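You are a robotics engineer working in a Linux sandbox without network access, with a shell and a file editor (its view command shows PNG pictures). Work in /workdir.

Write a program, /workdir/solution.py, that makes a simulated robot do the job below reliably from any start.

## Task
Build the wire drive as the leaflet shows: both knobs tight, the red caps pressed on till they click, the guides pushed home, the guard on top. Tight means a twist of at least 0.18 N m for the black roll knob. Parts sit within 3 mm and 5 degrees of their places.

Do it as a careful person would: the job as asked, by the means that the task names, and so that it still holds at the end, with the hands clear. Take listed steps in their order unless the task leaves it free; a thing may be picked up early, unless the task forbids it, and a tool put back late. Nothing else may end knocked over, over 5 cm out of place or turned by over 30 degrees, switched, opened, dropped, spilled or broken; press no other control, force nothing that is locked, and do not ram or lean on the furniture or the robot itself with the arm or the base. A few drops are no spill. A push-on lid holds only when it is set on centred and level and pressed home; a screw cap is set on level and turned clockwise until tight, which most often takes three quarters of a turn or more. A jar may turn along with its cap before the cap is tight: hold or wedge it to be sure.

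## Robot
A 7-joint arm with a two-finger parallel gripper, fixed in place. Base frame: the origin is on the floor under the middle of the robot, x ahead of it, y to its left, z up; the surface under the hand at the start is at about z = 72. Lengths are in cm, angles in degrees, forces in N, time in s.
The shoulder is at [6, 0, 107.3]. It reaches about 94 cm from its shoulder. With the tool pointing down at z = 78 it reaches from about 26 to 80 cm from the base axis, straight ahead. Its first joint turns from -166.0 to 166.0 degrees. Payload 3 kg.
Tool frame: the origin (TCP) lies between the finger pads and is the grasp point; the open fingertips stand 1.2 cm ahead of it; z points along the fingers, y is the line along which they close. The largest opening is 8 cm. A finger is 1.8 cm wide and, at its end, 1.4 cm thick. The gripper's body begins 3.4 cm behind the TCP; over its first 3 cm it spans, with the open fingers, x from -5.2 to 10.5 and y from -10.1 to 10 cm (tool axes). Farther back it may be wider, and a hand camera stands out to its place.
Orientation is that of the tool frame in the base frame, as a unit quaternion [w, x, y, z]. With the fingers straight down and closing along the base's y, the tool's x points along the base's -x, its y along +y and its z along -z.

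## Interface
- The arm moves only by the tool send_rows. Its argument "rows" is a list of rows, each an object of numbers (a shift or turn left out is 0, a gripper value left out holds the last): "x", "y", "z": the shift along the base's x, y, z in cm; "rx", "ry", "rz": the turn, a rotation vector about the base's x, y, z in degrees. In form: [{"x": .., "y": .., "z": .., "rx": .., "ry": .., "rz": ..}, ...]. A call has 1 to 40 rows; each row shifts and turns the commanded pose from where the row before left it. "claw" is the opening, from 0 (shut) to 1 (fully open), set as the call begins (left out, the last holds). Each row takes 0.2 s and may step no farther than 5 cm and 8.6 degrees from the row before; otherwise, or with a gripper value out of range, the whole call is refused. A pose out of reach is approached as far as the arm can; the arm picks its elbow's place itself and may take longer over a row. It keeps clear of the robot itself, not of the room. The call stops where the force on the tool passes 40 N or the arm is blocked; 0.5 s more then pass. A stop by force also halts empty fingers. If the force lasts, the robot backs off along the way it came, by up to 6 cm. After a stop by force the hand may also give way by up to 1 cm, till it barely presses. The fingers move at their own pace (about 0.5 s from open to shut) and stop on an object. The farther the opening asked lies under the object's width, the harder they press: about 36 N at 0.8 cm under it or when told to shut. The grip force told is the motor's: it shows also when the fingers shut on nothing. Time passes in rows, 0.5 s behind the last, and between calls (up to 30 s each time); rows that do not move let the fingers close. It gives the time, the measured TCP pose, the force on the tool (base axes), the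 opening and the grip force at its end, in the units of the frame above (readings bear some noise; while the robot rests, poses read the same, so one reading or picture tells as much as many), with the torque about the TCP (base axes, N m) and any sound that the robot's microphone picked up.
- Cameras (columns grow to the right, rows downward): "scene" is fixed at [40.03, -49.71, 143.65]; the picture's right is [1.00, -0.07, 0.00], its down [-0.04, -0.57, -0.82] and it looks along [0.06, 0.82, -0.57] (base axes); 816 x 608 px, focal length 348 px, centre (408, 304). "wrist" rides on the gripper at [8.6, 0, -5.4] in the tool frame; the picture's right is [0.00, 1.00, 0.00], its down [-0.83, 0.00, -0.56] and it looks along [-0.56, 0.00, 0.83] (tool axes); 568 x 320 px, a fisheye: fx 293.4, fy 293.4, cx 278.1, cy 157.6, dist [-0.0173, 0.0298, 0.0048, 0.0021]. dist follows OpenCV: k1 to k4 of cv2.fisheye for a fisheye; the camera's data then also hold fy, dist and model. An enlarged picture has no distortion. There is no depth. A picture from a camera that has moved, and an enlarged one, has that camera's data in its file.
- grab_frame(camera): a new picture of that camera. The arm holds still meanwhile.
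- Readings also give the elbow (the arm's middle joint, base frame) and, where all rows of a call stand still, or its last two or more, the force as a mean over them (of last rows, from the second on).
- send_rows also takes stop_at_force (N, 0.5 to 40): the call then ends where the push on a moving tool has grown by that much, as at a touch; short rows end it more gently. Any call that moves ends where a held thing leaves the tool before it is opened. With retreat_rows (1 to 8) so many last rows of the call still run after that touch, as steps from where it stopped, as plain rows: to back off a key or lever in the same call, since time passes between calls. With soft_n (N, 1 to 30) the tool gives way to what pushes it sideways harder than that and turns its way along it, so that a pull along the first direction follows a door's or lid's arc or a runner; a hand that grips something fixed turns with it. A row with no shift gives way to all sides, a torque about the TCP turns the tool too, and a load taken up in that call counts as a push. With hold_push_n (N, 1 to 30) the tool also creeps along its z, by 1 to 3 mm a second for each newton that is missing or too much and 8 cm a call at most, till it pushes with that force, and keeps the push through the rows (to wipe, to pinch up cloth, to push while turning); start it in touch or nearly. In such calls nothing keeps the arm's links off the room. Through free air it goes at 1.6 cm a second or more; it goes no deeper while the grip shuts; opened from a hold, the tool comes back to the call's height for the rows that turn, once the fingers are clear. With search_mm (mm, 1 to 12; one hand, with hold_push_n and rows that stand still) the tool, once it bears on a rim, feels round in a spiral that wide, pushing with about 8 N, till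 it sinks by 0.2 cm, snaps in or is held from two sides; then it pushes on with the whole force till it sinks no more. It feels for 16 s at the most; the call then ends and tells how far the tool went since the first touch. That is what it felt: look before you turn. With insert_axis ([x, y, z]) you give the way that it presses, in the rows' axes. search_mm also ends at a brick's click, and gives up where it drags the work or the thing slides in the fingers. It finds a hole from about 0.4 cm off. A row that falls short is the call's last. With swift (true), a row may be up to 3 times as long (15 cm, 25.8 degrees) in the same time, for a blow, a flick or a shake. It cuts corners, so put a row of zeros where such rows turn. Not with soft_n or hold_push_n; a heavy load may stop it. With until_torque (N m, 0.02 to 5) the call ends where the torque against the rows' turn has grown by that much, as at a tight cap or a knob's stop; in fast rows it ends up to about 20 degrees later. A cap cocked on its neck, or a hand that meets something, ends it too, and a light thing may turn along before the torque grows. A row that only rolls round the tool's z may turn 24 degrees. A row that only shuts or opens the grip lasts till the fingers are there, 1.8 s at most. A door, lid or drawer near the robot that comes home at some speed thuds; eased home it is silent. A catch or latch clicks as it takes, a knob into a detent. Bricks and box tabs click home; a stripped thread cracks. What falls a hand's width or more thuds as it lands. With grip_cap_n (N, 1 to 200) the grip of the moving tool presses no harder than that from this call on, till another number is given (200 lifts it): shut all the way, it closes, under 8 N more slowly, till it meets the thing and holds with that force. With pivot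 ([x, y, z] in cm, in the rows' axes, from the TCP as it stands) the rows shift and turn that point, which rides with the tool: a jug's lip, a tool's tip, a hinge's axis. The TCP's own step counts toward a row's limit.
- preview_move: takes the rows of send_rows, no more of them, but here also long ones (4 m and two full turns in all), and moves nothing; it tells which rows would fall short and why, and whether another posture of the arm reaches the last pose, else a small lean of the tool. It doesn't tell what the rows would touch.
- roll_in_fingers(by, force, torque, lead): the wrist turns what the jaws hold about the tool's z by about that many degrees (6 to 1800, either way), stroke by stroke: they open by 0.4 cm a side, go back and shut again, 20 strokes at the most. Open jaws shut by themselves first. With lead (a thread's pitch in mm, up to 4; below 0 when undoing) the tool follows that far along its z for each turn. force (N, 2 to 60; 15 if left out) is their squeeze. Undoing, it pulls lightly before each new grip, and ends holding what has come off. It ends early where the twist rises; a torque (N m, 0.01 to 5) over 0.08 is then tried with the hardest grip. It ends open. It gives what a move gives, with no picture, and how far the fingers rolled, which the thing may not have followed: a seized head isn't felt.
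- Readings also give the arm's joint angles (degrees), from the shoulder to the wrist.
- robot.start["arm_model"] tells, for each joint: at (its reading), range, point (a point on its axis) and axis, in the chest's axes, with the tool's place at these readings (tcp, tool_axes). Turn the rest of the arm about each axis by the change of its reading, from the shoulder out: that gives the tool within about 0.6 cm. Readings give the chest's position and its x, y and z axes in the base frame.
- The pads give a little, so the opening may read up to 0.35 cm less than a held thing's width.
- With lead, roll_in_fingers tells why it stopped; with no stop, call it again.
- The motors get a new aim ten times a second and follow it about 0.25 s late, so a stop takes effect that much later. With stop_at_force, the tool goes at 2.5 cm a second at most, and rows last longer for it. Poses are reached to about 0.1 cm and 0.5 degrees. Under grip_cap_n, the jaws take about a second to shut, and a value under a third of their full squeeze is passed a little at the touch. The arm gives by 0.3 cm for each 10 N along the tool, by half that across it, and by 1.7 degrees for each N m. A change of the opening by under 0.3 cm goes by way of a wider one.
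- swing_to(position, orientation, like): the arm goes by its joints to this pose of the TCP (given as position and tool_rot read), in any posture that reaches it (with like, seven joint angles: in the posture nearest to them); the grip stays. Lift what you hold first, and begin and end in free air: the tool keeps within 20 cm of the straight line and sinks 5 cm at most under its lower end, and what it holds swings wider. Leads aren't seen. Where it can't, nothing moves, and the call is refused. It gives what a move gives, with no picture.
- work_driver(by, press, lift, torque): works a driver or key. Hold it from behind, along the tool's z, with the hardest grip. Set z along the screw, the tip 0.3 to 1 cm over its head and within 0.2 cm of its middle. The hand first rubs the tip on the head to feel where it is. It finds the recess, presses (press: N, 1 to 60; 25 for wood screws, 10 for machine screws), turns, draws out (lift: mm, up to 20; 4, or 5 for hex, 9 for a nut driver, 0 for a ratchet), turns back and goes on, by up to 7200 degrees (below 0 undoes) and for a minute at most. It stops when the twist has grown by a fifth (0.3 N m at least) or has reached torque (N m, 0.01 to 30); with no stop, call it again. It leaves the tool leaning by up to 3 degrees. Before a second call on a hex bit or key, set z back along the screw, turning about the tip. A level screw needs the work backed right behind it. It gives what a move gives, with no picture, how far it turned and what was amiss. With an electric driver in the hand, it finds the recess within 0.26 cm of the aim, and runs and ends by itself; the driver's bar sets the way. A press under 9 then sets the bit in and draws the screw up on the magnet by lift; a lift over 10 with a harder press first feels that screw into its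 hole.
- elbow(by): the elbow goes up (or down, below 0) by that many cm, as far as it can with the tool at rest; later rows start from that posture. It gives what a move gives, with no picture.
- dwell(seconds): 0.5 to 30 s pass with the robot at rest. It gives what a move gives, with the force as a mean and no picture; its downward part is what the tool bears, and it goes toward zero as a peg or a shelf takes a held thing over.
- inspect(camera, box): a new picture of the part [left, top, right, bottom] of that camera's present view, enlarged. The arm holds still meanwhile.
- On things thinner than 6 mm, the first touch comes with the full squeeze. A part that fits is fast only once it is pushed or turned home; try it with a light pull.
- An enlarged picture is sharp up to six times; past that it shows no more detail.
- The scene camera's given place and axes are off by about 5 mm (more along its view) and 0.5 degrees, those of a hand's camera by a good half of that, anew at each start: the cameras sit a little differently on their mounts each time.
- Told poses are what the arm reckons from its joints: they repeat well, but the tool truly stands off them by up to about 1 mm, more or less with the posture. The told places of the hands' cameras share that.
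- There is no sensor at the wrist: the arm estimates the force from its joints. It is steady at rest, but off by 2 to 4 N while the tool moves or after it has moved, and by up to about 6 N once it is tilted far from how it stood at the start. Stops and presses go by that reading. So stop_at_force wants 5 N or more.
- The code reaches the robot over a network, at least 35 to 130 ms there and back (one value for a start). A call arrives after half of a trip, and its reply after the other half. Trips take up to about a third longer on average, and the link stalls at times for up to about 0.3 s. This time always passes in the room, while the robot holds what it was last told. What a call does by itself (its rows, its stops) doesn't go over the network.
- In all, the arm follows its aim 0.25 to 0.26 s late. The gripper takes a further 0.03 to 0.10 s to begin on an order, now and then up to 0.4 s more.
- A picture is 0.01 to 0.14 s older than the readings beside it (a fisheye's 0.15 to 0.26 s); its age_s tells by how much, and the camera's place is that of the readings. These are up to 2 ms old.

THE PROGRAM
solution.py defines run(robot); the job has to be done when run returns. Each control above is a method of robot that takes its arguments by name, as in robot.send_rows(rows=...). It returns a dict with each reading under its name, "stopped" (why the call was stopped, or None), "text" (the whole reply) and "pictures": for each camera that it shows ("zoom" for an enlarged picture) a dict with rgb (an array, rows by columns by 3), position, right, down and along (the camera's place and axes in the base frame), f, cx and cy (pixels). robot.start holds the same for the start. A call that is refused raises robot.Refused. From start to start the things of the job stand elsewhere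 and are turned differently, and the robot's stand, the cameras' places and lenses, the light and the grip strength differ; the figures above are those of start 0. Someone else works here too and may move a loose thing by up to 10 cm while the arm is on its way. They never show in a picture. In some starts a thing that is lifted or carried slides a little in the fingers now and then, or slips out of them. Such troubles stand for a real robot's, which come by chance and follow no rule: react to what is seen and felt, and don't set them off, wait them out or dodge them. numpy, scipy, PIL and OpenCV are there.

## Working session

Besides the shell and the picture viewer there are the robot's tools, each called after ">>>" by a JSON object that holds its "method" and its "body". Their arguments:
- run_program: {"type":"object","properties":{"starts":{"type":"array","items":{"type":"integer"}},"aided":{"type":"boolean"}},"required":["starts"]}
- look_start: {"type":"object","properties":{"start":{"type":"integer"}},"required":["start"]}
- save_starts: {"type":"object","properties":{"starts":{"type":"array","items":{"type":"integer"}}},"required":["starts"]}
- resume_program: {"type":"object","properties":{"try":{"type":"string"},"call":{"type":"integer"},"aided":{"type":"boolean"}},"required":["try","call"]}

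Start 0 reads:
t: 0.0
position: [21.26, 49.89, 108.61]
tool_rot: [0.0, -0.001, 1.0, 0.0]
wrist_force: [0.0, 0.0, 0.0]
moment: [0.0, 0.0, 0.0]
opening: 8.01
finger_force: 0.0
joint angles: [72.1, -5.0, 0.9, 122.2, 0.1, 62.8, 72.8]
elbow: [7.59, 5.2, 139.52]
chest position: [0.01, 0.0, 107.29]
chest axes: [[1.0, 0.0002, 0.0], [-0.0002, 1.0, 0.0], [0.0, 0.0, 1.0]]
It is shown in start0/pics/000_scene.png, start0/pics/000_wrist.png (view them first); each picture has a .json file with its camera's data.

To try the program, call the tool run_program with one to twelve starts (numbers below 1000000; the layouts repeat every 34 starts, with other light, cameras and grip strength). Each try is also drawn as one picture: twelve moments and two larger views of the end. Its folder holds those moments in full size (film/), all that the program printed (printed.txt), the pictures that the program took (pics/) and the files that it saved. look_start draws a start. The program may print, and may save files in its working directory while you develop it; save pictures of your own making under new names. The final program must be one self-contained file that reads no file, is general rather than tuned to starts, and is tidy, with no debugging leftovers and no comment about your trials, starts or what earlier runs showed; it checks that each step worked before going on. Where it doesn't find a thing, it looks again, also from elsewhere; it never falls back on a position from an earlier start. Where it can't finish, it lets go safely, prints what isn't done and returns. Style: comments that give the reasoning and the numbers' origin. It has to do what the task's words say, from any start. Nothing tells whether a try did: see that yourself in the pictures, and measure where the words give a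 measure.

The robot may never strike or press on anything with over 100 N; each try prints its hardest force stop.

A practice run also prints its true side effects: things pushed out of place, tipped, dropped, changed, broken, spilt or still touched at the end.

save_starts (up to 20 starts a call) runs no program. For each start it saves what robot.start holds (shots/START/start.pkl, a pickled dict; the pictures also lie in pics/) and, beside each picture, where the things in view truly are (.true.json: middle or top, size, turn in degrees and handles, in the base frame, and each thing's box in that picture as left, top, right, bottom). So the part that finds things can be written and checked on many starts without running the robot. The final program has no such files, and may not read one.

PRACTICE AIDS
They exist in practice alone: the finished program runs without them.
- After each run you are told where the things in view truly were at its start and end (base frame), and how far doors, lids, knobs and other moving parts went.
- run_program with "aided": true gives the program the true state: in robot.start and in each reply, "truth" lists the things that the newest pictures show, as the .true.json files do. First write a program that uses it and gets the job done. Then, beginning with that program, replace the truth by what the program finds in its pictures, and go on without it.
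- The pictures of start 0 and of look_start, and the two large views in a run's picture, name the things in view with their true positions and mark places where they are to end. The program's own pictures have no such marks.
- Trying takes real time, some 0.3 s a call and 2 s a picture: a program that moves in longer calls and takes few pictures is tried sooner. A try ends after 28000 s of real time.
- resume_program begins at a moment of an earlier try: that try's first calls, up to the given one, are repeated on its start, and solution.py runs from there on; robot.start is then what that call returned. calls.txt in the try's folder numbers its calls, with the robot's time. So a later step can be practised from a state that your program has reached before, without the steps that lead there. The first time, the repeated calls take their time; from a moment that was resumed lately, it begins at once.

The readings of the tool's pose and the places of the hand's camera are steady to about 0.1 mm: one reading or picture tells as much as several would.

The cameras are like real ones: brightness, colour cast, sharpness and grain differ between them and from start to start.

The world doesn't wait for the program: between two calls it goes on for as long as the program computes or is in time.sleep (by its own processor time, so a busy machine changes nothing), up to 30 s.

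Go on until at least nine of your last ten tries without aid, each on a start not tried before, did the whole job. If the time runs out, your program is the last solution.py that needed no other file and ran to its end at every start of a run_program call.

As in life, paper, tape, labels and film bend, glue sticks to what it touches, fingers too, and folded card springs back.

```bash
cd /workdir; ls -laR . | head -50; cat start0/pics/*.json; nproc; free -g; python3 --version
```

```text
.:
total 16
drwxr-xr-x  4 agent agent 4096 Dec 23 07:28 .
drwxr-xr-x 22 root  root  4096 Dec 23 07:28 ..
drwxr-xr-x  2 agent agent 4096 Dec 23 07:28 pics
drwxr-xr-x  3 agent agent 4096 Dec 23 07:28 start0

./pics:
total 8
drwxr-xr-x 2 agent agent 4096 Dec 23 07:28 .
drwxr-xr-x 4 agent agent 4096 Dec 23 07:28 ..

./start0:
total 12
drwxr-xr-x 3 agent agent 4096 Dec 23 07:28 .
drwxr-xr-x 4 agent agent 4096 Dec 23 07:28 ..
drwxr-xr-x 2 agent agent 4096 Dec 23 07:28 pics

./start0/pics:
total 932
drwxr-xr-x 2 agent agent   4096 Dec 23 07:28 .
drwxr-xr-x 3 agent agent   4096 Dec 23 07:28 ..
-rw-r--r-- 1 agent agent    197 Jan  1  1970 000_scene.json
-rw-r--r-- 1 agent agent 636289 Jan  1  1970 000_scene.png
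-rw-r--r-- 1 agent agent    266 Jan  1  1970 000_wrist.json
-rw-r--r-- 1 agent agent 297475 Jan  1  1970 000_wrist.png
{"position": [40.03, -49.71, 143.65], "right": [0.9974, -0.0718, 0.0], "down": [-0.0412, -0.5718, -0.8194], "along": [0.0589, 0.8173, -0.5733], "f": 348.5, "cx": 408.0, "cy": 304.0, "age_s": 0.043}{"position": [12.58, 49.81, 114.0], "right": [-0.0017, 1.0, 0.0007], "down": [0.8271, 0.001, 0.5621], "along": [0.5621, 0.0016, -0.8271], "f": 293.4, "cx": 278.1, "cy": 157.6, "fy": 293.4, "dist": [-0.0173, 0.0298, 0.0048, 0.0021], "model": "fisheye", "age_s": 0.21}2
               total        used        free      shared  buff/cache   available
Mem:               3           0           3           0           0           3
Swap:              0           0           0
Python 3.13.15
```

View /workdir/start0/pics/000_scene.png

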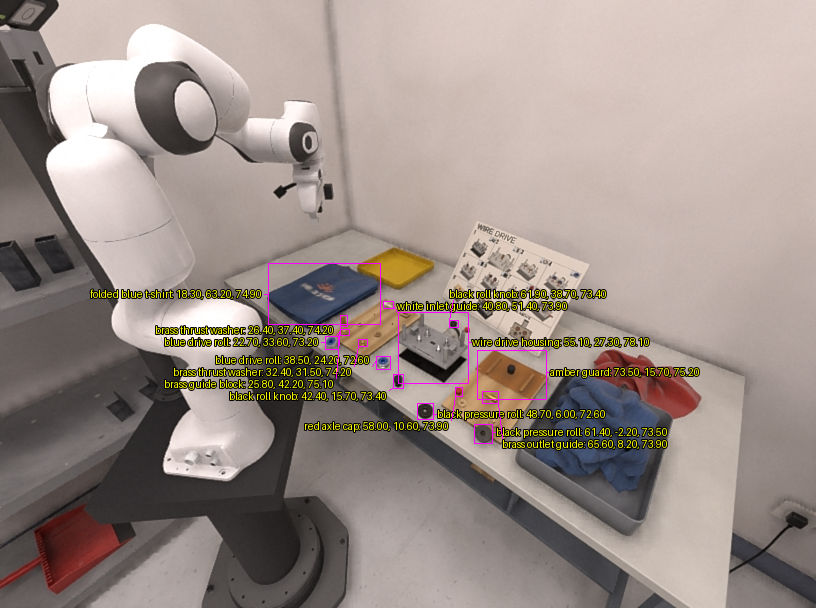

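View /workdir/start0/pics/000_wrist.png

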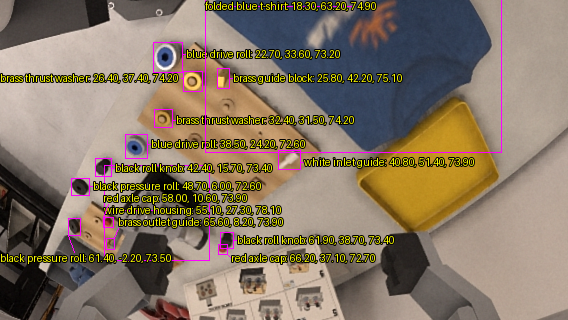

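>>> {"method": "save_starts", "body": {"starts": [0,1,2,3,4,5,6,7,8,9,10,11,12,13,14,15,16,17,18,19]}}

```text
shots/0: start.pkl, pics/000_scene.true.json, pics/000_wrist.true.json
shots/1: start.pkl, pics/000_scene.true.json, pics/000_wrist.true.json
shots/2: start.pkl, pics/000_scene.true.json, pics/000_wrist.true.json
shots/3: start.pkl, pics/000_scene.true.json, pics/000_wrist.true.json
shots/4: start.pkl, pics/000_scene.true.json, pics/000_wrist.true.json
shots/5: start.pkl, pics/000_scene.true.json, pics/000_wrist.true.json
shots/6: start.pkl, pics/000_scene.true.json, pics/000_wrist.true.json
shots/7: start.pkl, pics/000_scene.true.json, pics/000_wrist.true.json
shots/8: start.pkl, pics/000_scene.true.json, pics/000_wrist.true.json
shots/9: start.pkl, pics/000_scene.true.json, pics/000_wrist.true.json
shots/10: start.pkl, pics/000_scene.true.json, pics/000_wrist.true.json
shots/11: start.pkl, pics/000_scene.true.json, pics/000_wrist.true.json
shots/12: start.pkl, pics/000_scene.true.json, pics/000_wrist.true.json
shots/13: start.pkl, pics/000_scene.true.json, pics/000_wrist.true.json
shots/14: start.pkl, pics/000_scene.true.json, pics/000_wrist.true.json
shots/15: start.pkl, pics/000_scene.true.json, pics/000_wrist.true.json
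shots/16: start.pkl, pics/000_scene.true.json, pics/000_wrist.true.json
shots/17: start.pkl, pics/000_scene.true.json, pics/000_wrist.true.json
shots/18: start.pkl, pics/000_scene.true.json, pics/000_wrist.true.json
shots/19: start.pkl, pics/000_scene.true.json, pics/000_wrist.true.json
```

>>> {"method": "look_start", "body": {"start": 1}}

```text
t: 0.0
position: [11.29, 53.96, 109.18]
tool_rot: [-0.001, -0.001, 1.0, 0.001]
wrist_force: [0.0, 0.0, 0.0]
moment: [0.0, 0.0, 0.0]
opening: 8.01
finger_force: 0.1
joint angles: [83.1, -1.9, 1.3, 117.7, 0.1, 64.1, 84.3]
elbow: [6.71, 7.2, 139.2]
chest position: [-0.0, -0.01, 107.29]
chest axes: [[1.0, 0.0002, 0.0], [-0.0002, 1.0, 0.0], [0.0, 0.0, 1.0]]
pictures: runs/002_start1/pics/000_scene.png, runs/002_start1/pics/000_wrist.png
```

```bash
cd /workdir; ls -R shots/0 runs; cat shots/0/pics/000_scene.true.json; echo; cat shots/0/pics/000_wrist.true.json; python3 -c "
import pickle
d=pickle.load(open('shots/0/start.pkl','rb'))
for k,v in d.items():
    if k=='pictures':
        for kk,vv in v.items(): print(kk,{a:(b if a!='rgb' else b.shape) for a,b in vv.items()})
    else: print(k,v)
"; pip list 2>/dev/null
```

```text
runs:
002_start1

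runs/002_start1:
pics

runs/002_start1/pics:
000_scene.json
000_scene.png
000_wrist.json
000_wrist.png

shots/0:
pics
start.pkl

shots/0/pics:
000_scene.json
000_scene.png
000_scene.true.json
000_wrist.json
000_wrist.png
000_wrist.true.json
{"time_s": 0.0, "things": [{"name": "wire drive housing", "centre": [55.1, 27.3, 78.1], "size": [17.0, 17.8, 12.2], "yaw": -44.0, "tilt": 0, "foot_top_z": [72.0, 84.2], "box": [398, 312, 468, 383]}, {"name": "brass thrust washer", "centre": [26.4, 37.4, 74.2], "size": [2.8, 2.8, 0.4], "yaw": -45.0, "tilt": 0, "foot_top_z": [74.0, 74.4], "box": [340, 329, 349, 335]}, {"name": "blue drive roll", "centre": [38.5, 24.2, 72.6], "size": [4.0, 3.9, 1.2], "yaw": -100.0, "tilt": 0, "foot_top_z": [72.0, 73.2], "box": [376, 356, 390, 369]}, {"name": "black pressure roll", "centre": [61.4, -2.2, 73.5], "size": [4.0, 4.0, 1.2], "yaw": -11.0, "tilt": 29, "foot_top_z": [71.6, 75.4], "box": [474, 424, 492, 443]}, {"name": "brass thrust washer", "centre": [32.4, 31.5, 74.2], "size": [2.8, 2.8, 0.4], "yaw": -45.0, "tilt": 0, "foot_top_z": [74.0, 74.4], "box": [358, 339, 367, 346]}, {"name": "blue drive roll", "centre": [22.7, 33.6, 73.2], "size": [4.0, 3.9, 1.2], "yaw": 32.0, "tilt": 19, "foot_top_z": [71.9, 74.5], "box": [325, 336, 338, 349]}, {"name": "black pressure roll", "centre": [48.7, 6.0, 72.6], "size": [4.0, 4.0, 1.2], "yaw": -73.0, "tilt": 0, "foot_top_z": [72.0, 73.2], "box": [417, 403, 433, 419]}, {"name": "white inlet guide", "centre": [40.8, 51.4, 73.9], "size": [1.5, 1.5, 4.3], "yaw": 45.0, "tilt": 90, "foot_top_z": [73.1, 74.8], "box": [383, 301, 393, 308]}, {"name": "brass outlet guide", "centre": [65.6, 8.2, 73.9], "size": [1.5, 1.5, 4.3], "yaw": -135.0, "tilt": 90, "foot_top_z": [73.1, 74.8], "box": [482, 391, 498, 403]}, {"name": "brass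 guide block", "centre": [25.8, 42.2, 75.1], "size": [1.6, 1.0, 3.8], "yaw": -10.0, "tilt": 0, "foot_top_z": [73.2, 77.0], "box": [340, 315, 347, 326]}, {"name": "amber guard", "centre": [73.5, 15.7, 75.2], "size": [16.4, 10.4, 2.4], "yaw": -45.0, "tilt": 0, "foot_top_z": [74.0, 76.4], "box": [477, 350, 546, 399]}, {"name": "black roll knob", "centre": [42.4, 15.7, 73.4], "size": [2.6, 2.6, 2.8], "yaw": 50.0, "tilt": 0, "foot_top_z": [72.0, 74.8], "box": [393, 374, 403, 388]}, {"name": "red axle cap", "centre": [66.2, 37.1, 72.7], "size": [1.8, 1.8, 1.4], "yaw": 63.0, "tilt": 0, "foot_top_z": [72.0, 73.3]}, {"name": "black roll knob", "centre": [61.9, 38.7, 73.4], "size": [2.6, 2.6, 2.8], "yaw": 35.0, "tilt": 0, "foot_top_z": [72.0, 74.8], "box": [449, 320, 458, 327]}, {"name": "red axle cap", "centre": [58.0, 10.6, 73.9], "size": [1.8, 1.8, 1.4], "yaw": -73.0, "tilt": 0, "foot_top_z": [73.2, 74.5], "box": [455, 387, 462, 396]}, {"name": "folded blue t-shirt", "centre": [18.3, 63.2, 74.9], "size": [28.6, 37.2, 2.0], "yaw": -44.0, "tilt": 0, "foot_top_z": [74.0, 75.9], "box": [268, 263, 380, 324]}]}
{"time_s": 0.0, "things": [{"name": "wire drive housing", "centre": [55.1, 27.3, 78.1], "size": [17.0, 17.8, 12.2], "yaw": -44.0, "tilt": 0, "foot_top_z": [72.0, 84.2], "box": [104, 165, 209, 260]}, {"name": "brass thrust washer", "centre": [26.4, 37.4, 74.2], "size": [2.8, 2.8, 0.4], "yaw": -45.0, "tilt": 0, "foot_top_z": [74.0, 74.4], "box": [183, 71, 202, 91]}, {"name": "blue drive roll", "centre": [38.5, 24.2, 72.6], "size": [4.0, 3.9, 1.2], "yaw": -100.0, "tilt": 0, "foot_top_z": [72.0, 73.2], "box": [125, 134, 147, 158]}, {"name": "black pressure roll", "centre": [61.4, -2.2, 73.5], "size": [4.0, 4.0, 1.2], "yaw": -11.0, "tilt": 29, "foot_top_z": [71.6, 75.4], "box": [68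, 218, 80, 235]}, {"name": "brass thrust washer", "centre": [32.4, 31.5, 74.2], "size": [2.8, 2.8, 0.4], "yaw": -45.0, "tilt": 0, "foot_top_z": [74.0, 74.4], "box": [154, 109, 172, 127]}, {"name": "blue drive roll", "centre": [22.7, 33.6, 73.2], "size": [4.0, 3.9, 1.2], "yaw": 32.0, "tilt": 19, "foot_top_z": [71.9, 74.5], "box": [153, 42, 182, 72]}, {"name": "black pressure roll", "centre": [48.7, 6.0, 72.6], "size": [4.0, 4.0, 1.2], "yaw": -73.0, "tilt": 0, "foot_top_z": [72.0, 73.2], "box": [71, 178, 89, 195]}, {"name": "white inlet guide", "centre": [40.8, 51.4, 73.9], "size": [1.5, 1.5, 4.3], "yaw": 45.0, "tilt": 90, "foot_top_z": [73.1, 74.8], "box": [278, 150, 300, 169]}, {"name": "brass outlet guide", "centre": [65.6, 8.2, 73.9], "size": [1.5, 1.5, 4.3], "yaw": -135.0, "tilt": 90, "foot_top_z": [73.1, 74.8], "box": [106, 238, 114, 249]}, {"name": "brass guide block", "centre": [25.8, 42.2, 75.1], "size": [1.6, 1.0, 3.8], "yaw": -10.0, "tilt": 0, "foot_top_z": [73.2, 77.0], "box": [217, 68, 229, 88]}, {"name": "amber guard", "centre": [73.5, 15.7, 75.2], "size": [16.4, 10.4, 2.4], "yaw": -45.0, "tilt": 0, "foot_top_z": [74.0, 76.4]}, {"name": "black roll knob", "centre": [42.4, 15.7, 73.4], "size": [2.6, 2.6, 2.8], "yaw": 50.0, "tilt": 0, "foot_top_z": [72.0, 74.8], "box": [95, 158, 111, 176]}, {"name": "red axle cap", "centre": [66.2, 37.1, 72.7], "size": [1.8, 1.8, 1.4], "yaw": 63.0, "tilt": 0, "foot_top_z": [72.0, 73.3], "box": [218, 244, 227, 254]}, {"name": "black roll knob", "centre": [61.9, 38.7, 73.4], "size": [2.6, 2.6, 2.8], "yaw": 35.0, "tilt": 0, "foot_top_z": [72.0, 74.8], "box": [220, 232, 233, 248]}, {"name": "red axle cap", "centre": [58.0, 10.6, 73.9], "size": [1.8, 1.8, 1.4], "yaw": -73.0, "tilt": 0, "foot_top_z": [73.2, 74.5], "box": [103, 217, 113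, 227]}, {"name": "folded blue t-shirt", "centre": [18.3, 63.2, 74.9], "size": [28.6, 37.2, 2.0], "yaw": -44.0, "tilt": 0, "foot_top_z": [74.0, 75.9], "box": [205, -135, 501, 152]}]}stopped None
text t: 0.0
position: [21.26, 49.89, 108.61]
tool_rot: [0.0, -0.001, 1.0, 0.0]
wrist_force: [0.0, 0.0, 0.0]
moment: [0.0, 0.0, 0.0]
opening: 8.01
finger_force: 0.0
joint angles: [72.1, -5.0, 0.9, 122.2, 0.1, 62.8, 72.8]
elbow: [7.59, 5.2, 139.52]
chest position: [0.01, 0.0, 107.29]
chest axes: [[1.0, 0.0002, 0.0], [-0.0002, 1.0, 0.0], [0.0, 0.0, 1.0]]
t 0.0
position [21.26, 49.89, 108.61]
tool_rot [0.0, -0.001, 1.0, 0.0]
wrist_force [0.0, 0.0, 0.0]
moment [0.0, 0.0, 0.0]
opening 8.01
finger_force 0.0
joint angles [72.1, -5.0, 0.9, 122.2, 0.1, 62.8, 72.8]
elbow [7.59, 5.2, 139.52]
chest position [0.01, 0.0, 107.29]
chest axes [[1.0, 0.0002, 0.0], [-0.0002, 1.0, 0.0], [0.0, 0.0, 1.0]]
scene {'position': array([ 40.03, -49.71, 143.65]), 'right': array([ 0.9974, -0.0718,  0.    ]), 'down': array([-0.0412, -0.5718, -0.8194]), 'along': array([ 0.0589,  0.8173, -0.5733]), 'f': 348.5, 'cx': 408.0, 'cy': 304.0, 'age_s': 0.043, 'rgb': (608, 816, 3)}
wrist {'position': array([ 12.58,  49.81, 114.  ]), 'right': array([-1.7e-03,  1.0e+00,  7.0e-04]), 'down': array([0.8271, 0.001 , 0.5621]), 'along': array([ 0.5621,  0.0016, -0.8271]), 'f': 293.4, 'cx': 278.1, 'cy': 157.6, 'fy': 293.4, 'dist': array([-0.0173,  0.0298,  0.0048,  0.0021]), 'model': 'fisheye', 'age_s': 0.21, 'rgb': (320, 568, 3)}
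arm_model {'at': [72.05, -5.04, 0.91, 122.2, 0.08, 62.85, 72.84], 'range': [[-164.0, 164.0], [-99.0, 99.0], [-164.0, 164.0], [6.0, 174.0], [-164.0, 164.0], [-33.0, 179.0], [-209.0, 119.0]], 'point': [[6.0, 0.0, 0.0], [6.0, 0.0, 0.0], [5.14, -2.64, 31.48], [7.55, 5.22, 32.2], [18.68, 41.48, 22.01], [18.68, 41.48, 22.01], [21.26, 49.89, 11.31]], 'axis': [[0.0, 0.0, 1.0], [-0.9513, 0.3081, 0.0], [-0.0271, -0.0836, 0.9961], [-0.9561, 0.293, -0.0014], [0.2613, 0.8505, -0.4565], [-0.9559, 0.2936, -0.0002], [0.0001, -0.0002, -1.0]], 'slides': [False, False, False, False, False, False, False], 'tcp': [21.26, 49.89, 1.31], 'tool_axes': [[-1.0, -0.0015, -0.0001], [-0.0015, 1.0, -0.0002], [0.0001, -0.0002, -1.0]]}
```

View /workdir/runs/002_start1/pics/000_scene.png

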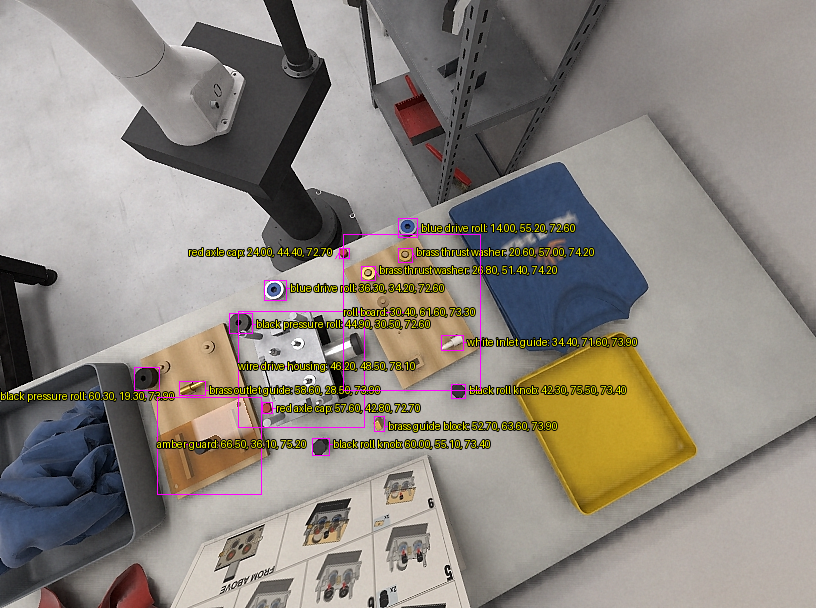

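```bash
cd /workdir; mkdir -p dev v; cat > dev/mont.py <<'E'
import pickle, numpy as np, cv2, json
for g in range(0,20,4):
    ims=[]
    for s in range(g,g+4):
        d=pickle.load(open(f'shots/{s}/start.pkl','rb'))
        im=d['pictures']['scene']['rgb'].copy()
        cv2.putText(im,str(s),(10,30),0,1,(255,0,0),2)
        ims.append(im)
        sc=d['pictures']['scene']
        print(s,d['position'],sc['position'],sc['f'],sc['rgb'].shape,d['pictures']['wrist']['f'],d['pictures']['wrist']['rgb'].shape, d['chest position'])
    m=np.vstack([np.hstack(ims[:2]),np.hstack(ims[2:])])
    cv2.imwrite(f'v/m{g}.png',m[...,::-1])
E
python3 dev/mont.py
```

```text
0 [21.26, 49.89, 108.61] [ 40.03 -49.71 143.65] 348.5 (608, 816, 3) 293.4 (320, 568, 3) [0.01, 0.0, 107.29]
1 [11.29, 53.96, 109.18] [ 39.94  64.98 127.51] 273.5 (608, 816, 3) 293.4 (320, 568, 3) [-0.0, -0.01, 107.29]
2 [31.71, 37.55, 100.71] [ 40.12 -49.72 143.67] 384.9 (608, 816, 3) 293.4 (320, 568, 3) [-0.0, -0.0, 107.3]
3 [38.85, 29.0, 107.99] [ 22.05  49.96 143.51] 292.6 (608, 816, 3) 293.4 (320, 568, 3) [0.01, -0.02, 107.3]
4 [11.3, 40.47, 103.75] [ 39.92  64.87 143.54] 321.5 (608, 816, 3) 293.4 (320, 568, 3) [0.0, 0.0, 107.3]
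5 [27.46, 33.42, 98.93] [ 39.87  64.86 127.55] 331.8 (608, 816, 3) 293.4 (320, 568, 3) [0.01, 0.02, 107.29]
6 [11.33, 43.39, 104.43] [ 39.82  50.01 127.55] 284.6 (608, 816, 3) 293.4 (320, 568, 3) [0.01, -0.0, 107.31]
7 [18.4, -40.32, 98.65] [ 39.9  -64.81 127.57] 340.2 (608, 816, 3) 293.4 (320, 568, 3) [0.01, -0.01, 107.3]
8 [8.47, 41.45, 99.31] [ 39.94  64.86 143.54] 310.9 (608, 816, 3) 293.4 (320, 568, 3) [-0.01, -0.01, 107.3]
9 [40.23, 23.16, 104.97] [ 22.06  64.83 143.55] 376.5 (608, 816, 3) 293.4 (320, 568, 3) [-0.01, -0.0, 107.29]
10 [-0.82, 51.41, 107.77] [ 21.95  64.95 143.51] 313.7 (608, 816, 3) 293.4 (320, 568, 3) [-0.0, -0.01, 107.29]
11 [-12.7, 46.63, 101.18] [ 22.02  49.79 143.18] 310.8 (608, 816, 3) 293.4 (320, 568, 3) [-0.02, 0.02, 107.3]
12 [28.52, 47.28, 105.48] [  5.05  64.82 127.56] 301.4 (608, 816, 3) 293.4 (320, 568, 3) [0.0, -0.0, 107.33]
13 [39.3, -16.48, 105.18] [ 22.11  49.8  127.59] 279.2 (608, 816, 3) 293.4 (320, 568, 3) [0.01, -0.0, 107.3]
14 [39.9, 39.26, 102.92] [  5.13  50.04 143.53] 391.9 (608, 816, 3) 293.4 (320, 568, 3) [-0.01, 0.01, 107.31]
15 [37.31, 33.53, 108.01] [ 22.08  64.9  143.52] 310.0 (608, 816, 3) 293.4 (320, 568, 3) [0.02, 0.01, 107.29]
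16 [4.69, 44.2, 102.19] [ 39.98 -64.68 143.69] 422.2 (608, 816, 3) 293.4 (320, 568, 3) [0.02, -0.01, 107.28]
17 [41.63, 9.22, 105.04] [  5.13  64.88 143.55] 287.4 (608, 816, 3) 293.4 (320, 568, 3) [-0.01, -0.0, 107.3]
18 [47.65, 9.18, 100.22] [  5.27  50.   127.62] 337.6 (608, 816, 3) 293.4 (320, 568, 3) [0.0, -0.01, 107.3]
19 [32.22, 36.22, 108.48] [  5.14  50.06 143.53] 334.2 (608, 816, 3) 293.4 (320, 568, 3) [0.01, 0.0, 107.31]
```

View /workdir/v/m0.png

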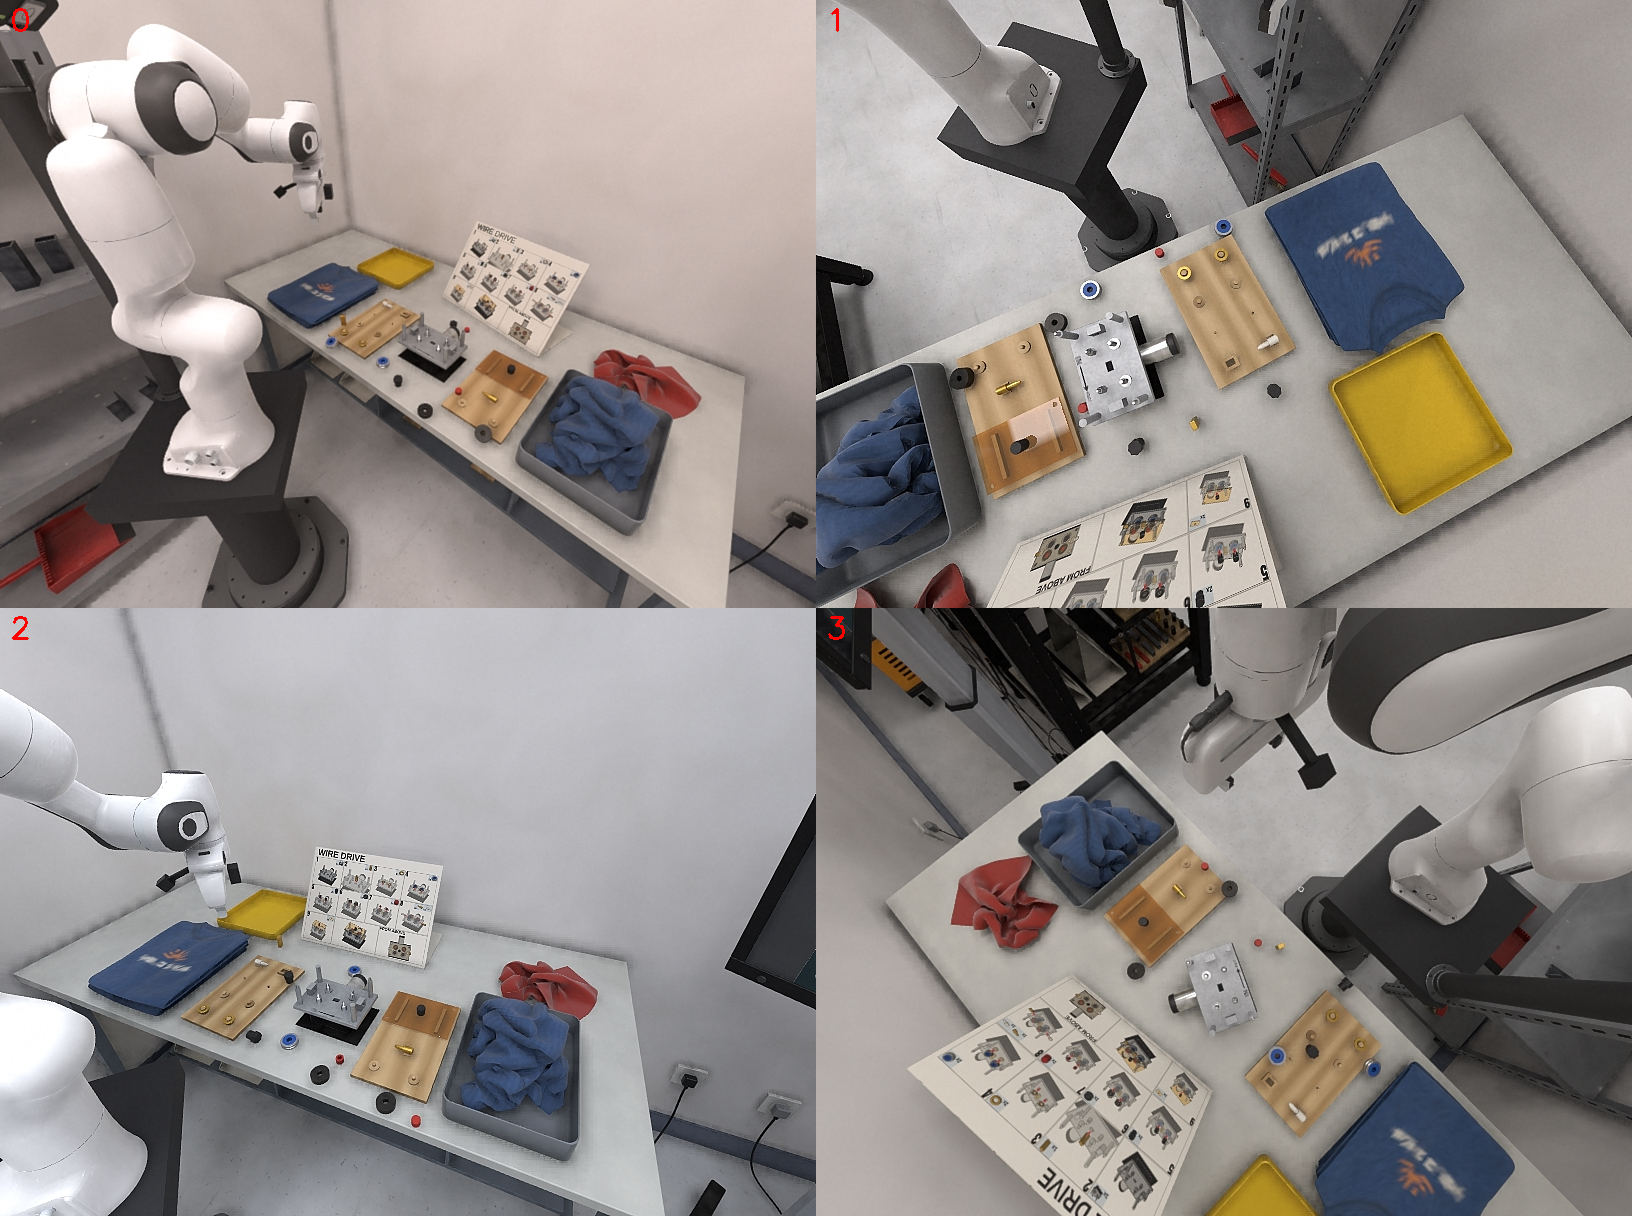

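View /workdir/v/m4.png

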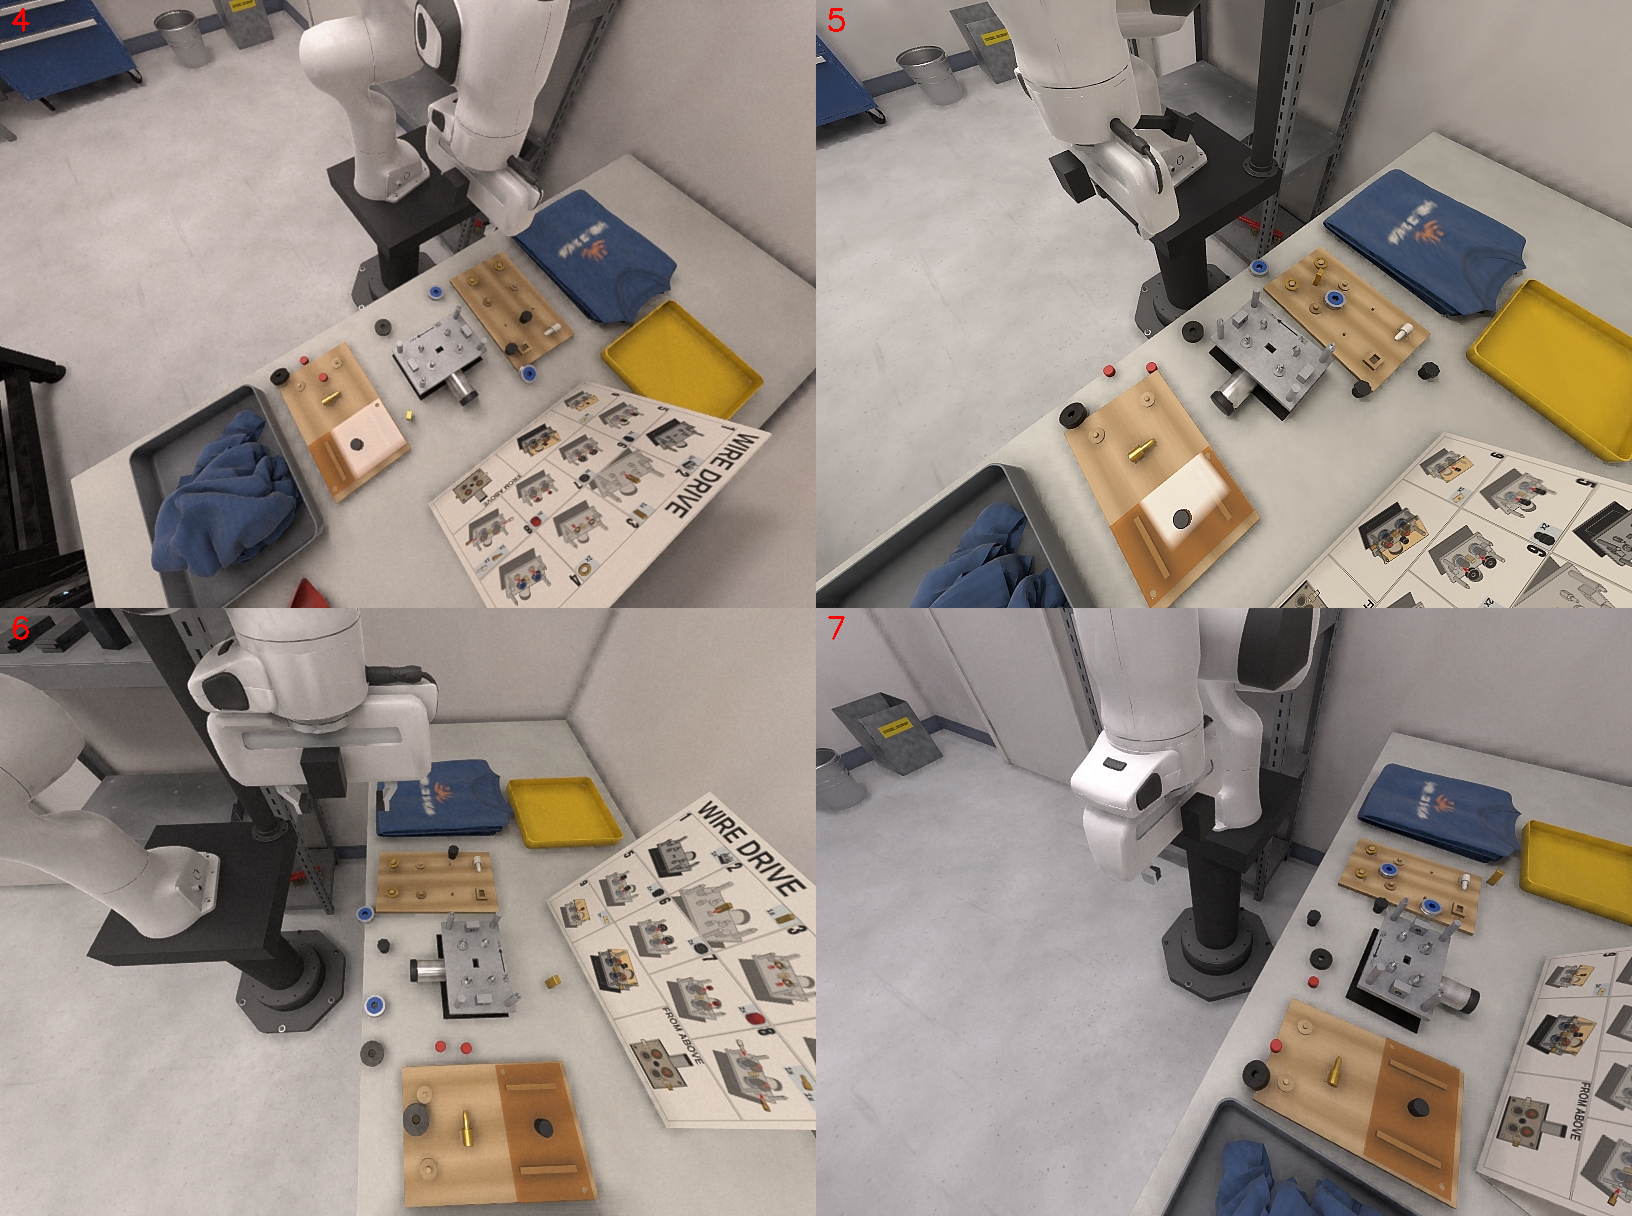

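>>> {"method": "save_starts", "body": {"starts": [20,21,22,23,24,25,26,27,28,29,30,31,32,33]}}

```text
shots/20: start.pkl, pics/000_scene.true.json, pics/000_wrist.true.json
shots/21: start.pkl, pics/000_scene.true.json, pics/000_wrist.true.json
shots/22: start.pkl, pics/000_scene.true.json, pics/000_wrist.true.json
shots/23: start.pkl, pics/000_scene.true.json, pics/000_wrist.true.json
shots/24: start.pkl, pics/000_scene.true.json, pics/000_wrist.true.json
shots/25: start.pkl, pics/000_scene.true.json, pics/000_wrist.true.json
shots/26: start.pkl, pics/000_scene.true.json, pics/000_wrist.true.json
shots/27: start.pkl, pics/000_scene.true.json, pics/000_wrist.true.json
shots/28: start.pkl, pics/000_scene.true.json, pics/000_wrist.true.json
shots/29: start.pkl, pics/000_scene.true.json, pics/000_wrist.true.json
shots/30: start.pkl, pics/000_scene.true.json, pics/000_wrist.true.json
shots/31: start.pkl, pics/000_scene.true.json, pics/000_wrist.true.json
shots/32: start.pkl, pics/000_scene.true.json, pics/000_wrist.true.json
shots/33: start.pkl, pics/000_scene.true.json, pics/000_wrist.true.json
```

```bash
cd /workdir; cat > solution.py <<'E'
import numpy as np, cv2
def run(robot):
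    def z(box,name,cam='scene'):
        r=robot.inspect(camera=cam,box=box)
        p=r['pictures']['zoom']
        print({k:(v if k!='rgb' else v.shape) for k,v in p.items()}, r['text'])
        cv2.imwrite(name,p['rgb'][...,::-1])
    z([470,300,816,608],'leaf.png')
    z([540,180,816,400],'leaf2.png')
    z([640,200,776,302],'l1.png')
    z([730,240,816,340],'l2.png')
    z([560,250,696,352],'l3.png')
    z([660,320,796,422],'l4.png')
    z([580,330,716,432],'l5.png')
    z([620,410,756,512],'l6.png')
    z([680,420,816,522],'l7.png')
    z([400,300,536,420],'h.png')
E
```

```text
(no output)
```

>>> {"method": "run_program", "body": {"starts": [6], "aided": true}}

```text
start 6: the program ran to its end; ended at 1 s after 10 calls; force stops 0; side effects: none; picture: runs/004_start6/film.png
truly, at the start (base frame, cm): wire drive housing middle [22.9, 59.7, 78.1], turned 179.0 degrees; brass thrust washer middle [-3.9, 48.2, 74.2], turned -3.0 degrees; blue drive roll middle [28.4, 44.0, 72.6], turned 89.0 degrees; black pressure roll middle [45.7, 50.5, 73.8], turned -104.0 degrees; brass thrust washer middle [4.4, 47.8, 74.2], turned -3.0 degrees; blue drive roll middle [9.0, 41.8, 72.6], turned -67.0 degrees; black pressure roll middle [36.3, 43.6, 72.6], turned 150.0 degrees; white inlet guide middle [-2.5, 68.2, 73.9], turned 87.0 degrees; brass outlet guide middle [47.1, 58.0, 73.9], turned -91.0 degrees; brass guide block middle [26.0, 77.5, 73.9], turned -168.0 degrees; amber guard middle [47.4, 69.0, 75.2], turned -1.0 degrees; black roll knob middle [17.0, 45.8, 73.4], turned 101.0 degrees; red axle cap middle [35.8, 55.4, 72.7], turned -74.0 degrees; black roll knob middle [-5.9, 62.6, 74.6], turned -38.0 degrees; red axle cap middle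 [36.3, 59.8, 72.7], turned 132.0 degrees; roll board middle [0.8, 58.0, 73.3], turned -3.0 degrees
truly, at the end (base frame, cm): wire drive housing middle [22.9, 59.7, 78.1], turned 179.0 degrees; brass thrust washer middle [-3.9, 48.2, 74.2], turned -3.0 degrees; blue drive roll middle [28.4, 44.0, 72.6], turned 89.0 degrees; black pressure roll middle [45.7, 50.5, 73.8], turned -104.0 degrees; brass thrust washer middle [4.4, 47.8, 74.2], turned -3.0 degrees; blue drive roll middle [9.0, 41.8, 72.6], turned -67.0 degrees; black pressure roll middle [36.3, 43.6, 72.6], turned 150.0 degrees; white inlet guide middle [-2.5, 68.2, 73.9], turned 87.0 degrees; brass outlet guide middle [47.1, 58.0, 73.9], turned -91.0 degrees; brass guide block middle [26.0, 77.5, 73.9], turned -168.0 degrees; amber guard middle [47.4, 69.0, 75.2], turned -1.0 degrees; black roll knob middle [17.0, 45.8, 73.4], turned 101.0 degrees; red axle cap middle [35.8, 55.4, 72.7], turned -74.0 degrees; black roll knob middle [-5.9, 62.6, 74.6], turned -38.0 degrees; red axle cap middle [36.3, 59.8, 72.7], turned 132.0 degrees; roll board middle [0.8, 58.0, 73.3], turned -3.0 degrees
 'age_s': 0.095, 'rgb': (608, 816, 3)} 2.76 times; it has an f, cx and cy of its own
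{'position': array([ 39.82,  50.01, 127.55]), 'right': array([0.051 , 0.9987, 0.    ]), 'down': array([ 0.8681, -0.0443, -0.4944]), 'along': array([-0.4938,  0.0252, -0.8692]), 'f': 1696.6, 'cx': -1380.2, 'cy': 619.9, 'age_s': 0.105, 'rgb': (608, 816, 3)} 5.96 times; it has an f, cx and cy of its own
{'position': array([ 39.82,  50.01, 127.55]), 'right': array([0.051 , 0.9987, 0.    ]), 'down': array([ 0.8681, -0.0443, -0.4944]), 'along': array([-0.4938,  0.0252, -0.8692]), 'f': 1730.6, 'cx': -1664.6, 'cy': 389.1, 'age_s': 0.096, 'rgb': (608, 816, 3)} 6.08 times; it has an f, cx and cy of its own
{'position': array([ 39.82,  50.01, 127.55]), 'right': array([0.051 , 0.9987, 0.    ]), 'down': array([ 0.8681, -0.0443, -0.4944]), 'along': array([-0.4938,  0.0252, -0.8692]), 'f': 1696.6, 'cx': -903.4, 'cy': 321.9, 'age_s': 0.086, 'rgb': (608, 816, 3)} 5.96 times; it has an f, cx and cy of its own
{'position': array([ 39.82,  50.01, 127.55]), 'right': array([0.051 , 0.9987, 0.    ]), 'down': array([ 0.8681, -0.0443, -0.4944]), 'along': array([-0.4938,  0.0252, -0.8692]), 'f': 1696.6, 'cx': -1499.5, 'cy': -95.4, 'age_s': 0.096, 'rgb': (608, 816, 3)} 5.96 times; it has an f, cx and cy of its own
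{'position': array([ 39.82,  50.01, 127.55]), 'right': array([0.051 , 0.9987, 0.    ]), 'down': array([ 0.8681, -0.0443, -0.4944]), 'along': array([-0.4938,  0.0252, -0.8692]), 'f': 1696.6, 'cx': -1022.6, 'cy': -155.0, 'age_s': 0.096, 'rgb': (608, 816, 3)} 5.96 times; it has an f, cx and cy of its own
{'position': array([ 39.82,  50.01, 127.55]), 'right': array([0.051 , 0.9987, 0.    ]), 'down': array([ 0.8681, -0.0443, -0.4944]), 'along': array([-0.4938,  0.0252, -0.8692]), 'f': 1696.6, 'cx': -1261.0, 'cy': -631.8, 'age_s': 0.109, 'rgb': (608, 816, 3)} 5.96 times; it has an f, cx and cy of its own
{'position': array([ 39.82,  50.01, 127.55]), 'right': array([0.051 , 0.9987, 0.    ]), 'down': array([ 0.8681, -0.0443, -0.4944]), 'along': array([-0.4938,  0.0252, -0.8692]), 'f': 1696.6, 'cx': -1616.0, 'cy': -691.5, 'age_s': 0.086, 'rgb': (608, 816, 3)} 5.96 times; it has an f, cx and cy of its own
{'position': array([ 39.82,  50.01, 127.55]), 'right': array([0.051 , 0.9987, 0.    ]), 'down': array([ 0.8681, -0.0443, -0.4944]), 'along': array([-0.4938,  0.0252, -0.8692]), 'f': 1442.1, 'cx': 104.0, 'cy': 20.3, 'age_s': 0.086, 'rgb': (608, 816, 3)} 5.07 times; it has an f, cx and cy of its own
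```

```bash
cd /workdir; ls -R runs/004_start6; cat runs/004_start6/calls.txt
```

```text
runs/004_start6:
calls.txt
film
film.png
h.png
l1.png
l2.png
l3.png
l4.png
l5.png
l6.png
l7.png
leaf.png
leaf2.png
pics
printed.txt
solution.py

runs/004_start6/film:
00_0s.png
01_0s.png
02_0s.png
03_0s.png
04_0s.png
05_0s.png
06_1s.png
07_1s.png
08_1s.png
09_1s.png
10_1s.png
11_1s.png

runs/004_start6/pics:
000_scene.json
000_scene.png
000_wrist.json
000_wrist.png
001_zoom.json
001_zoom.png
002_zoom.json
002_zoom.png
003_zoom.json
003_zoom.png
004_zoom.json
004_zoom.png
005_zoom.json
005_zoom.png
006_zoom.json
006_zoom.png
007_zoom.json
007_zoom.png
008_zoom.json
008_zoom.png
009_zoom.json
009_zoom.png
010_zoom.json
010_zoom.png
1 0.1 s inspect
2 0.2 s inspect
3 0.3 s inspect
4 0.4 s inspect
5 0.6 s inspect
6 0.7 s inspect
7 0.8 s inspect
8 0.8 s inspect
9 0.9 s inspect
10 1.1 s inspect
```

View /workdir/runs/004_start6/film.png

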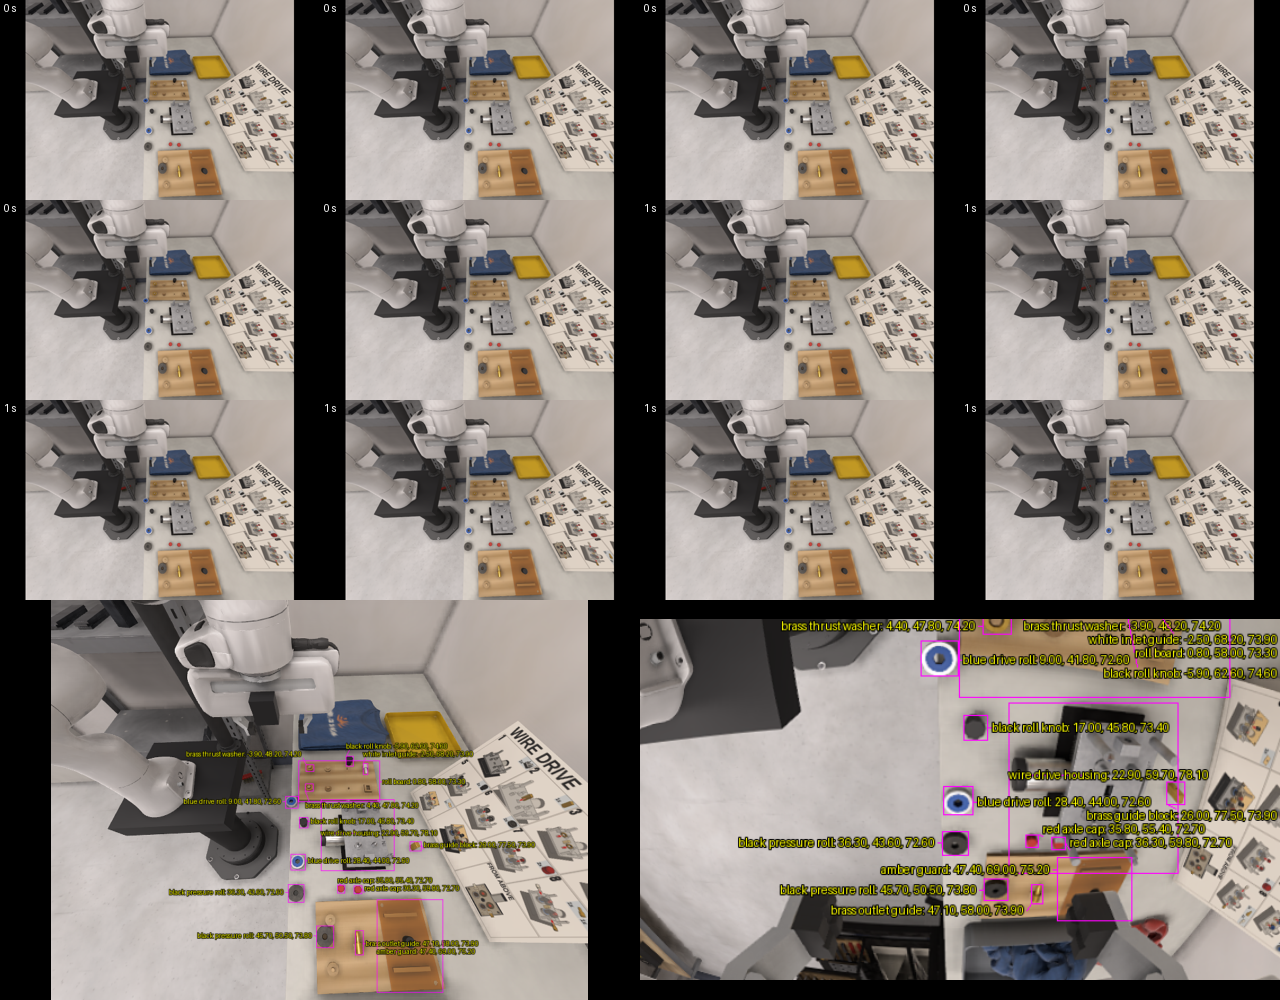

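```bash
cd /workdir/runs/004_start6; python3 -c "
import cv2,numpy as np
ims=[cv2.imread(n) for n in ['l1.png','l2.png','l3.png','l4.png']]
cv2.imwrite('/workdir/v/a.png',np.vstack([np.hstack(ims[:2]),np.hstack(ims[2:])]))
ims=[cv2.imread(n) for n in ['l5.png','l6.png','l7.png','h.png']]
cv2.imwrite('/workdir/v/b.png',np.vstack([np.hstack(ims[:2]),np.hstack(ims[2:])]))
"
```

```text
(no output)
```

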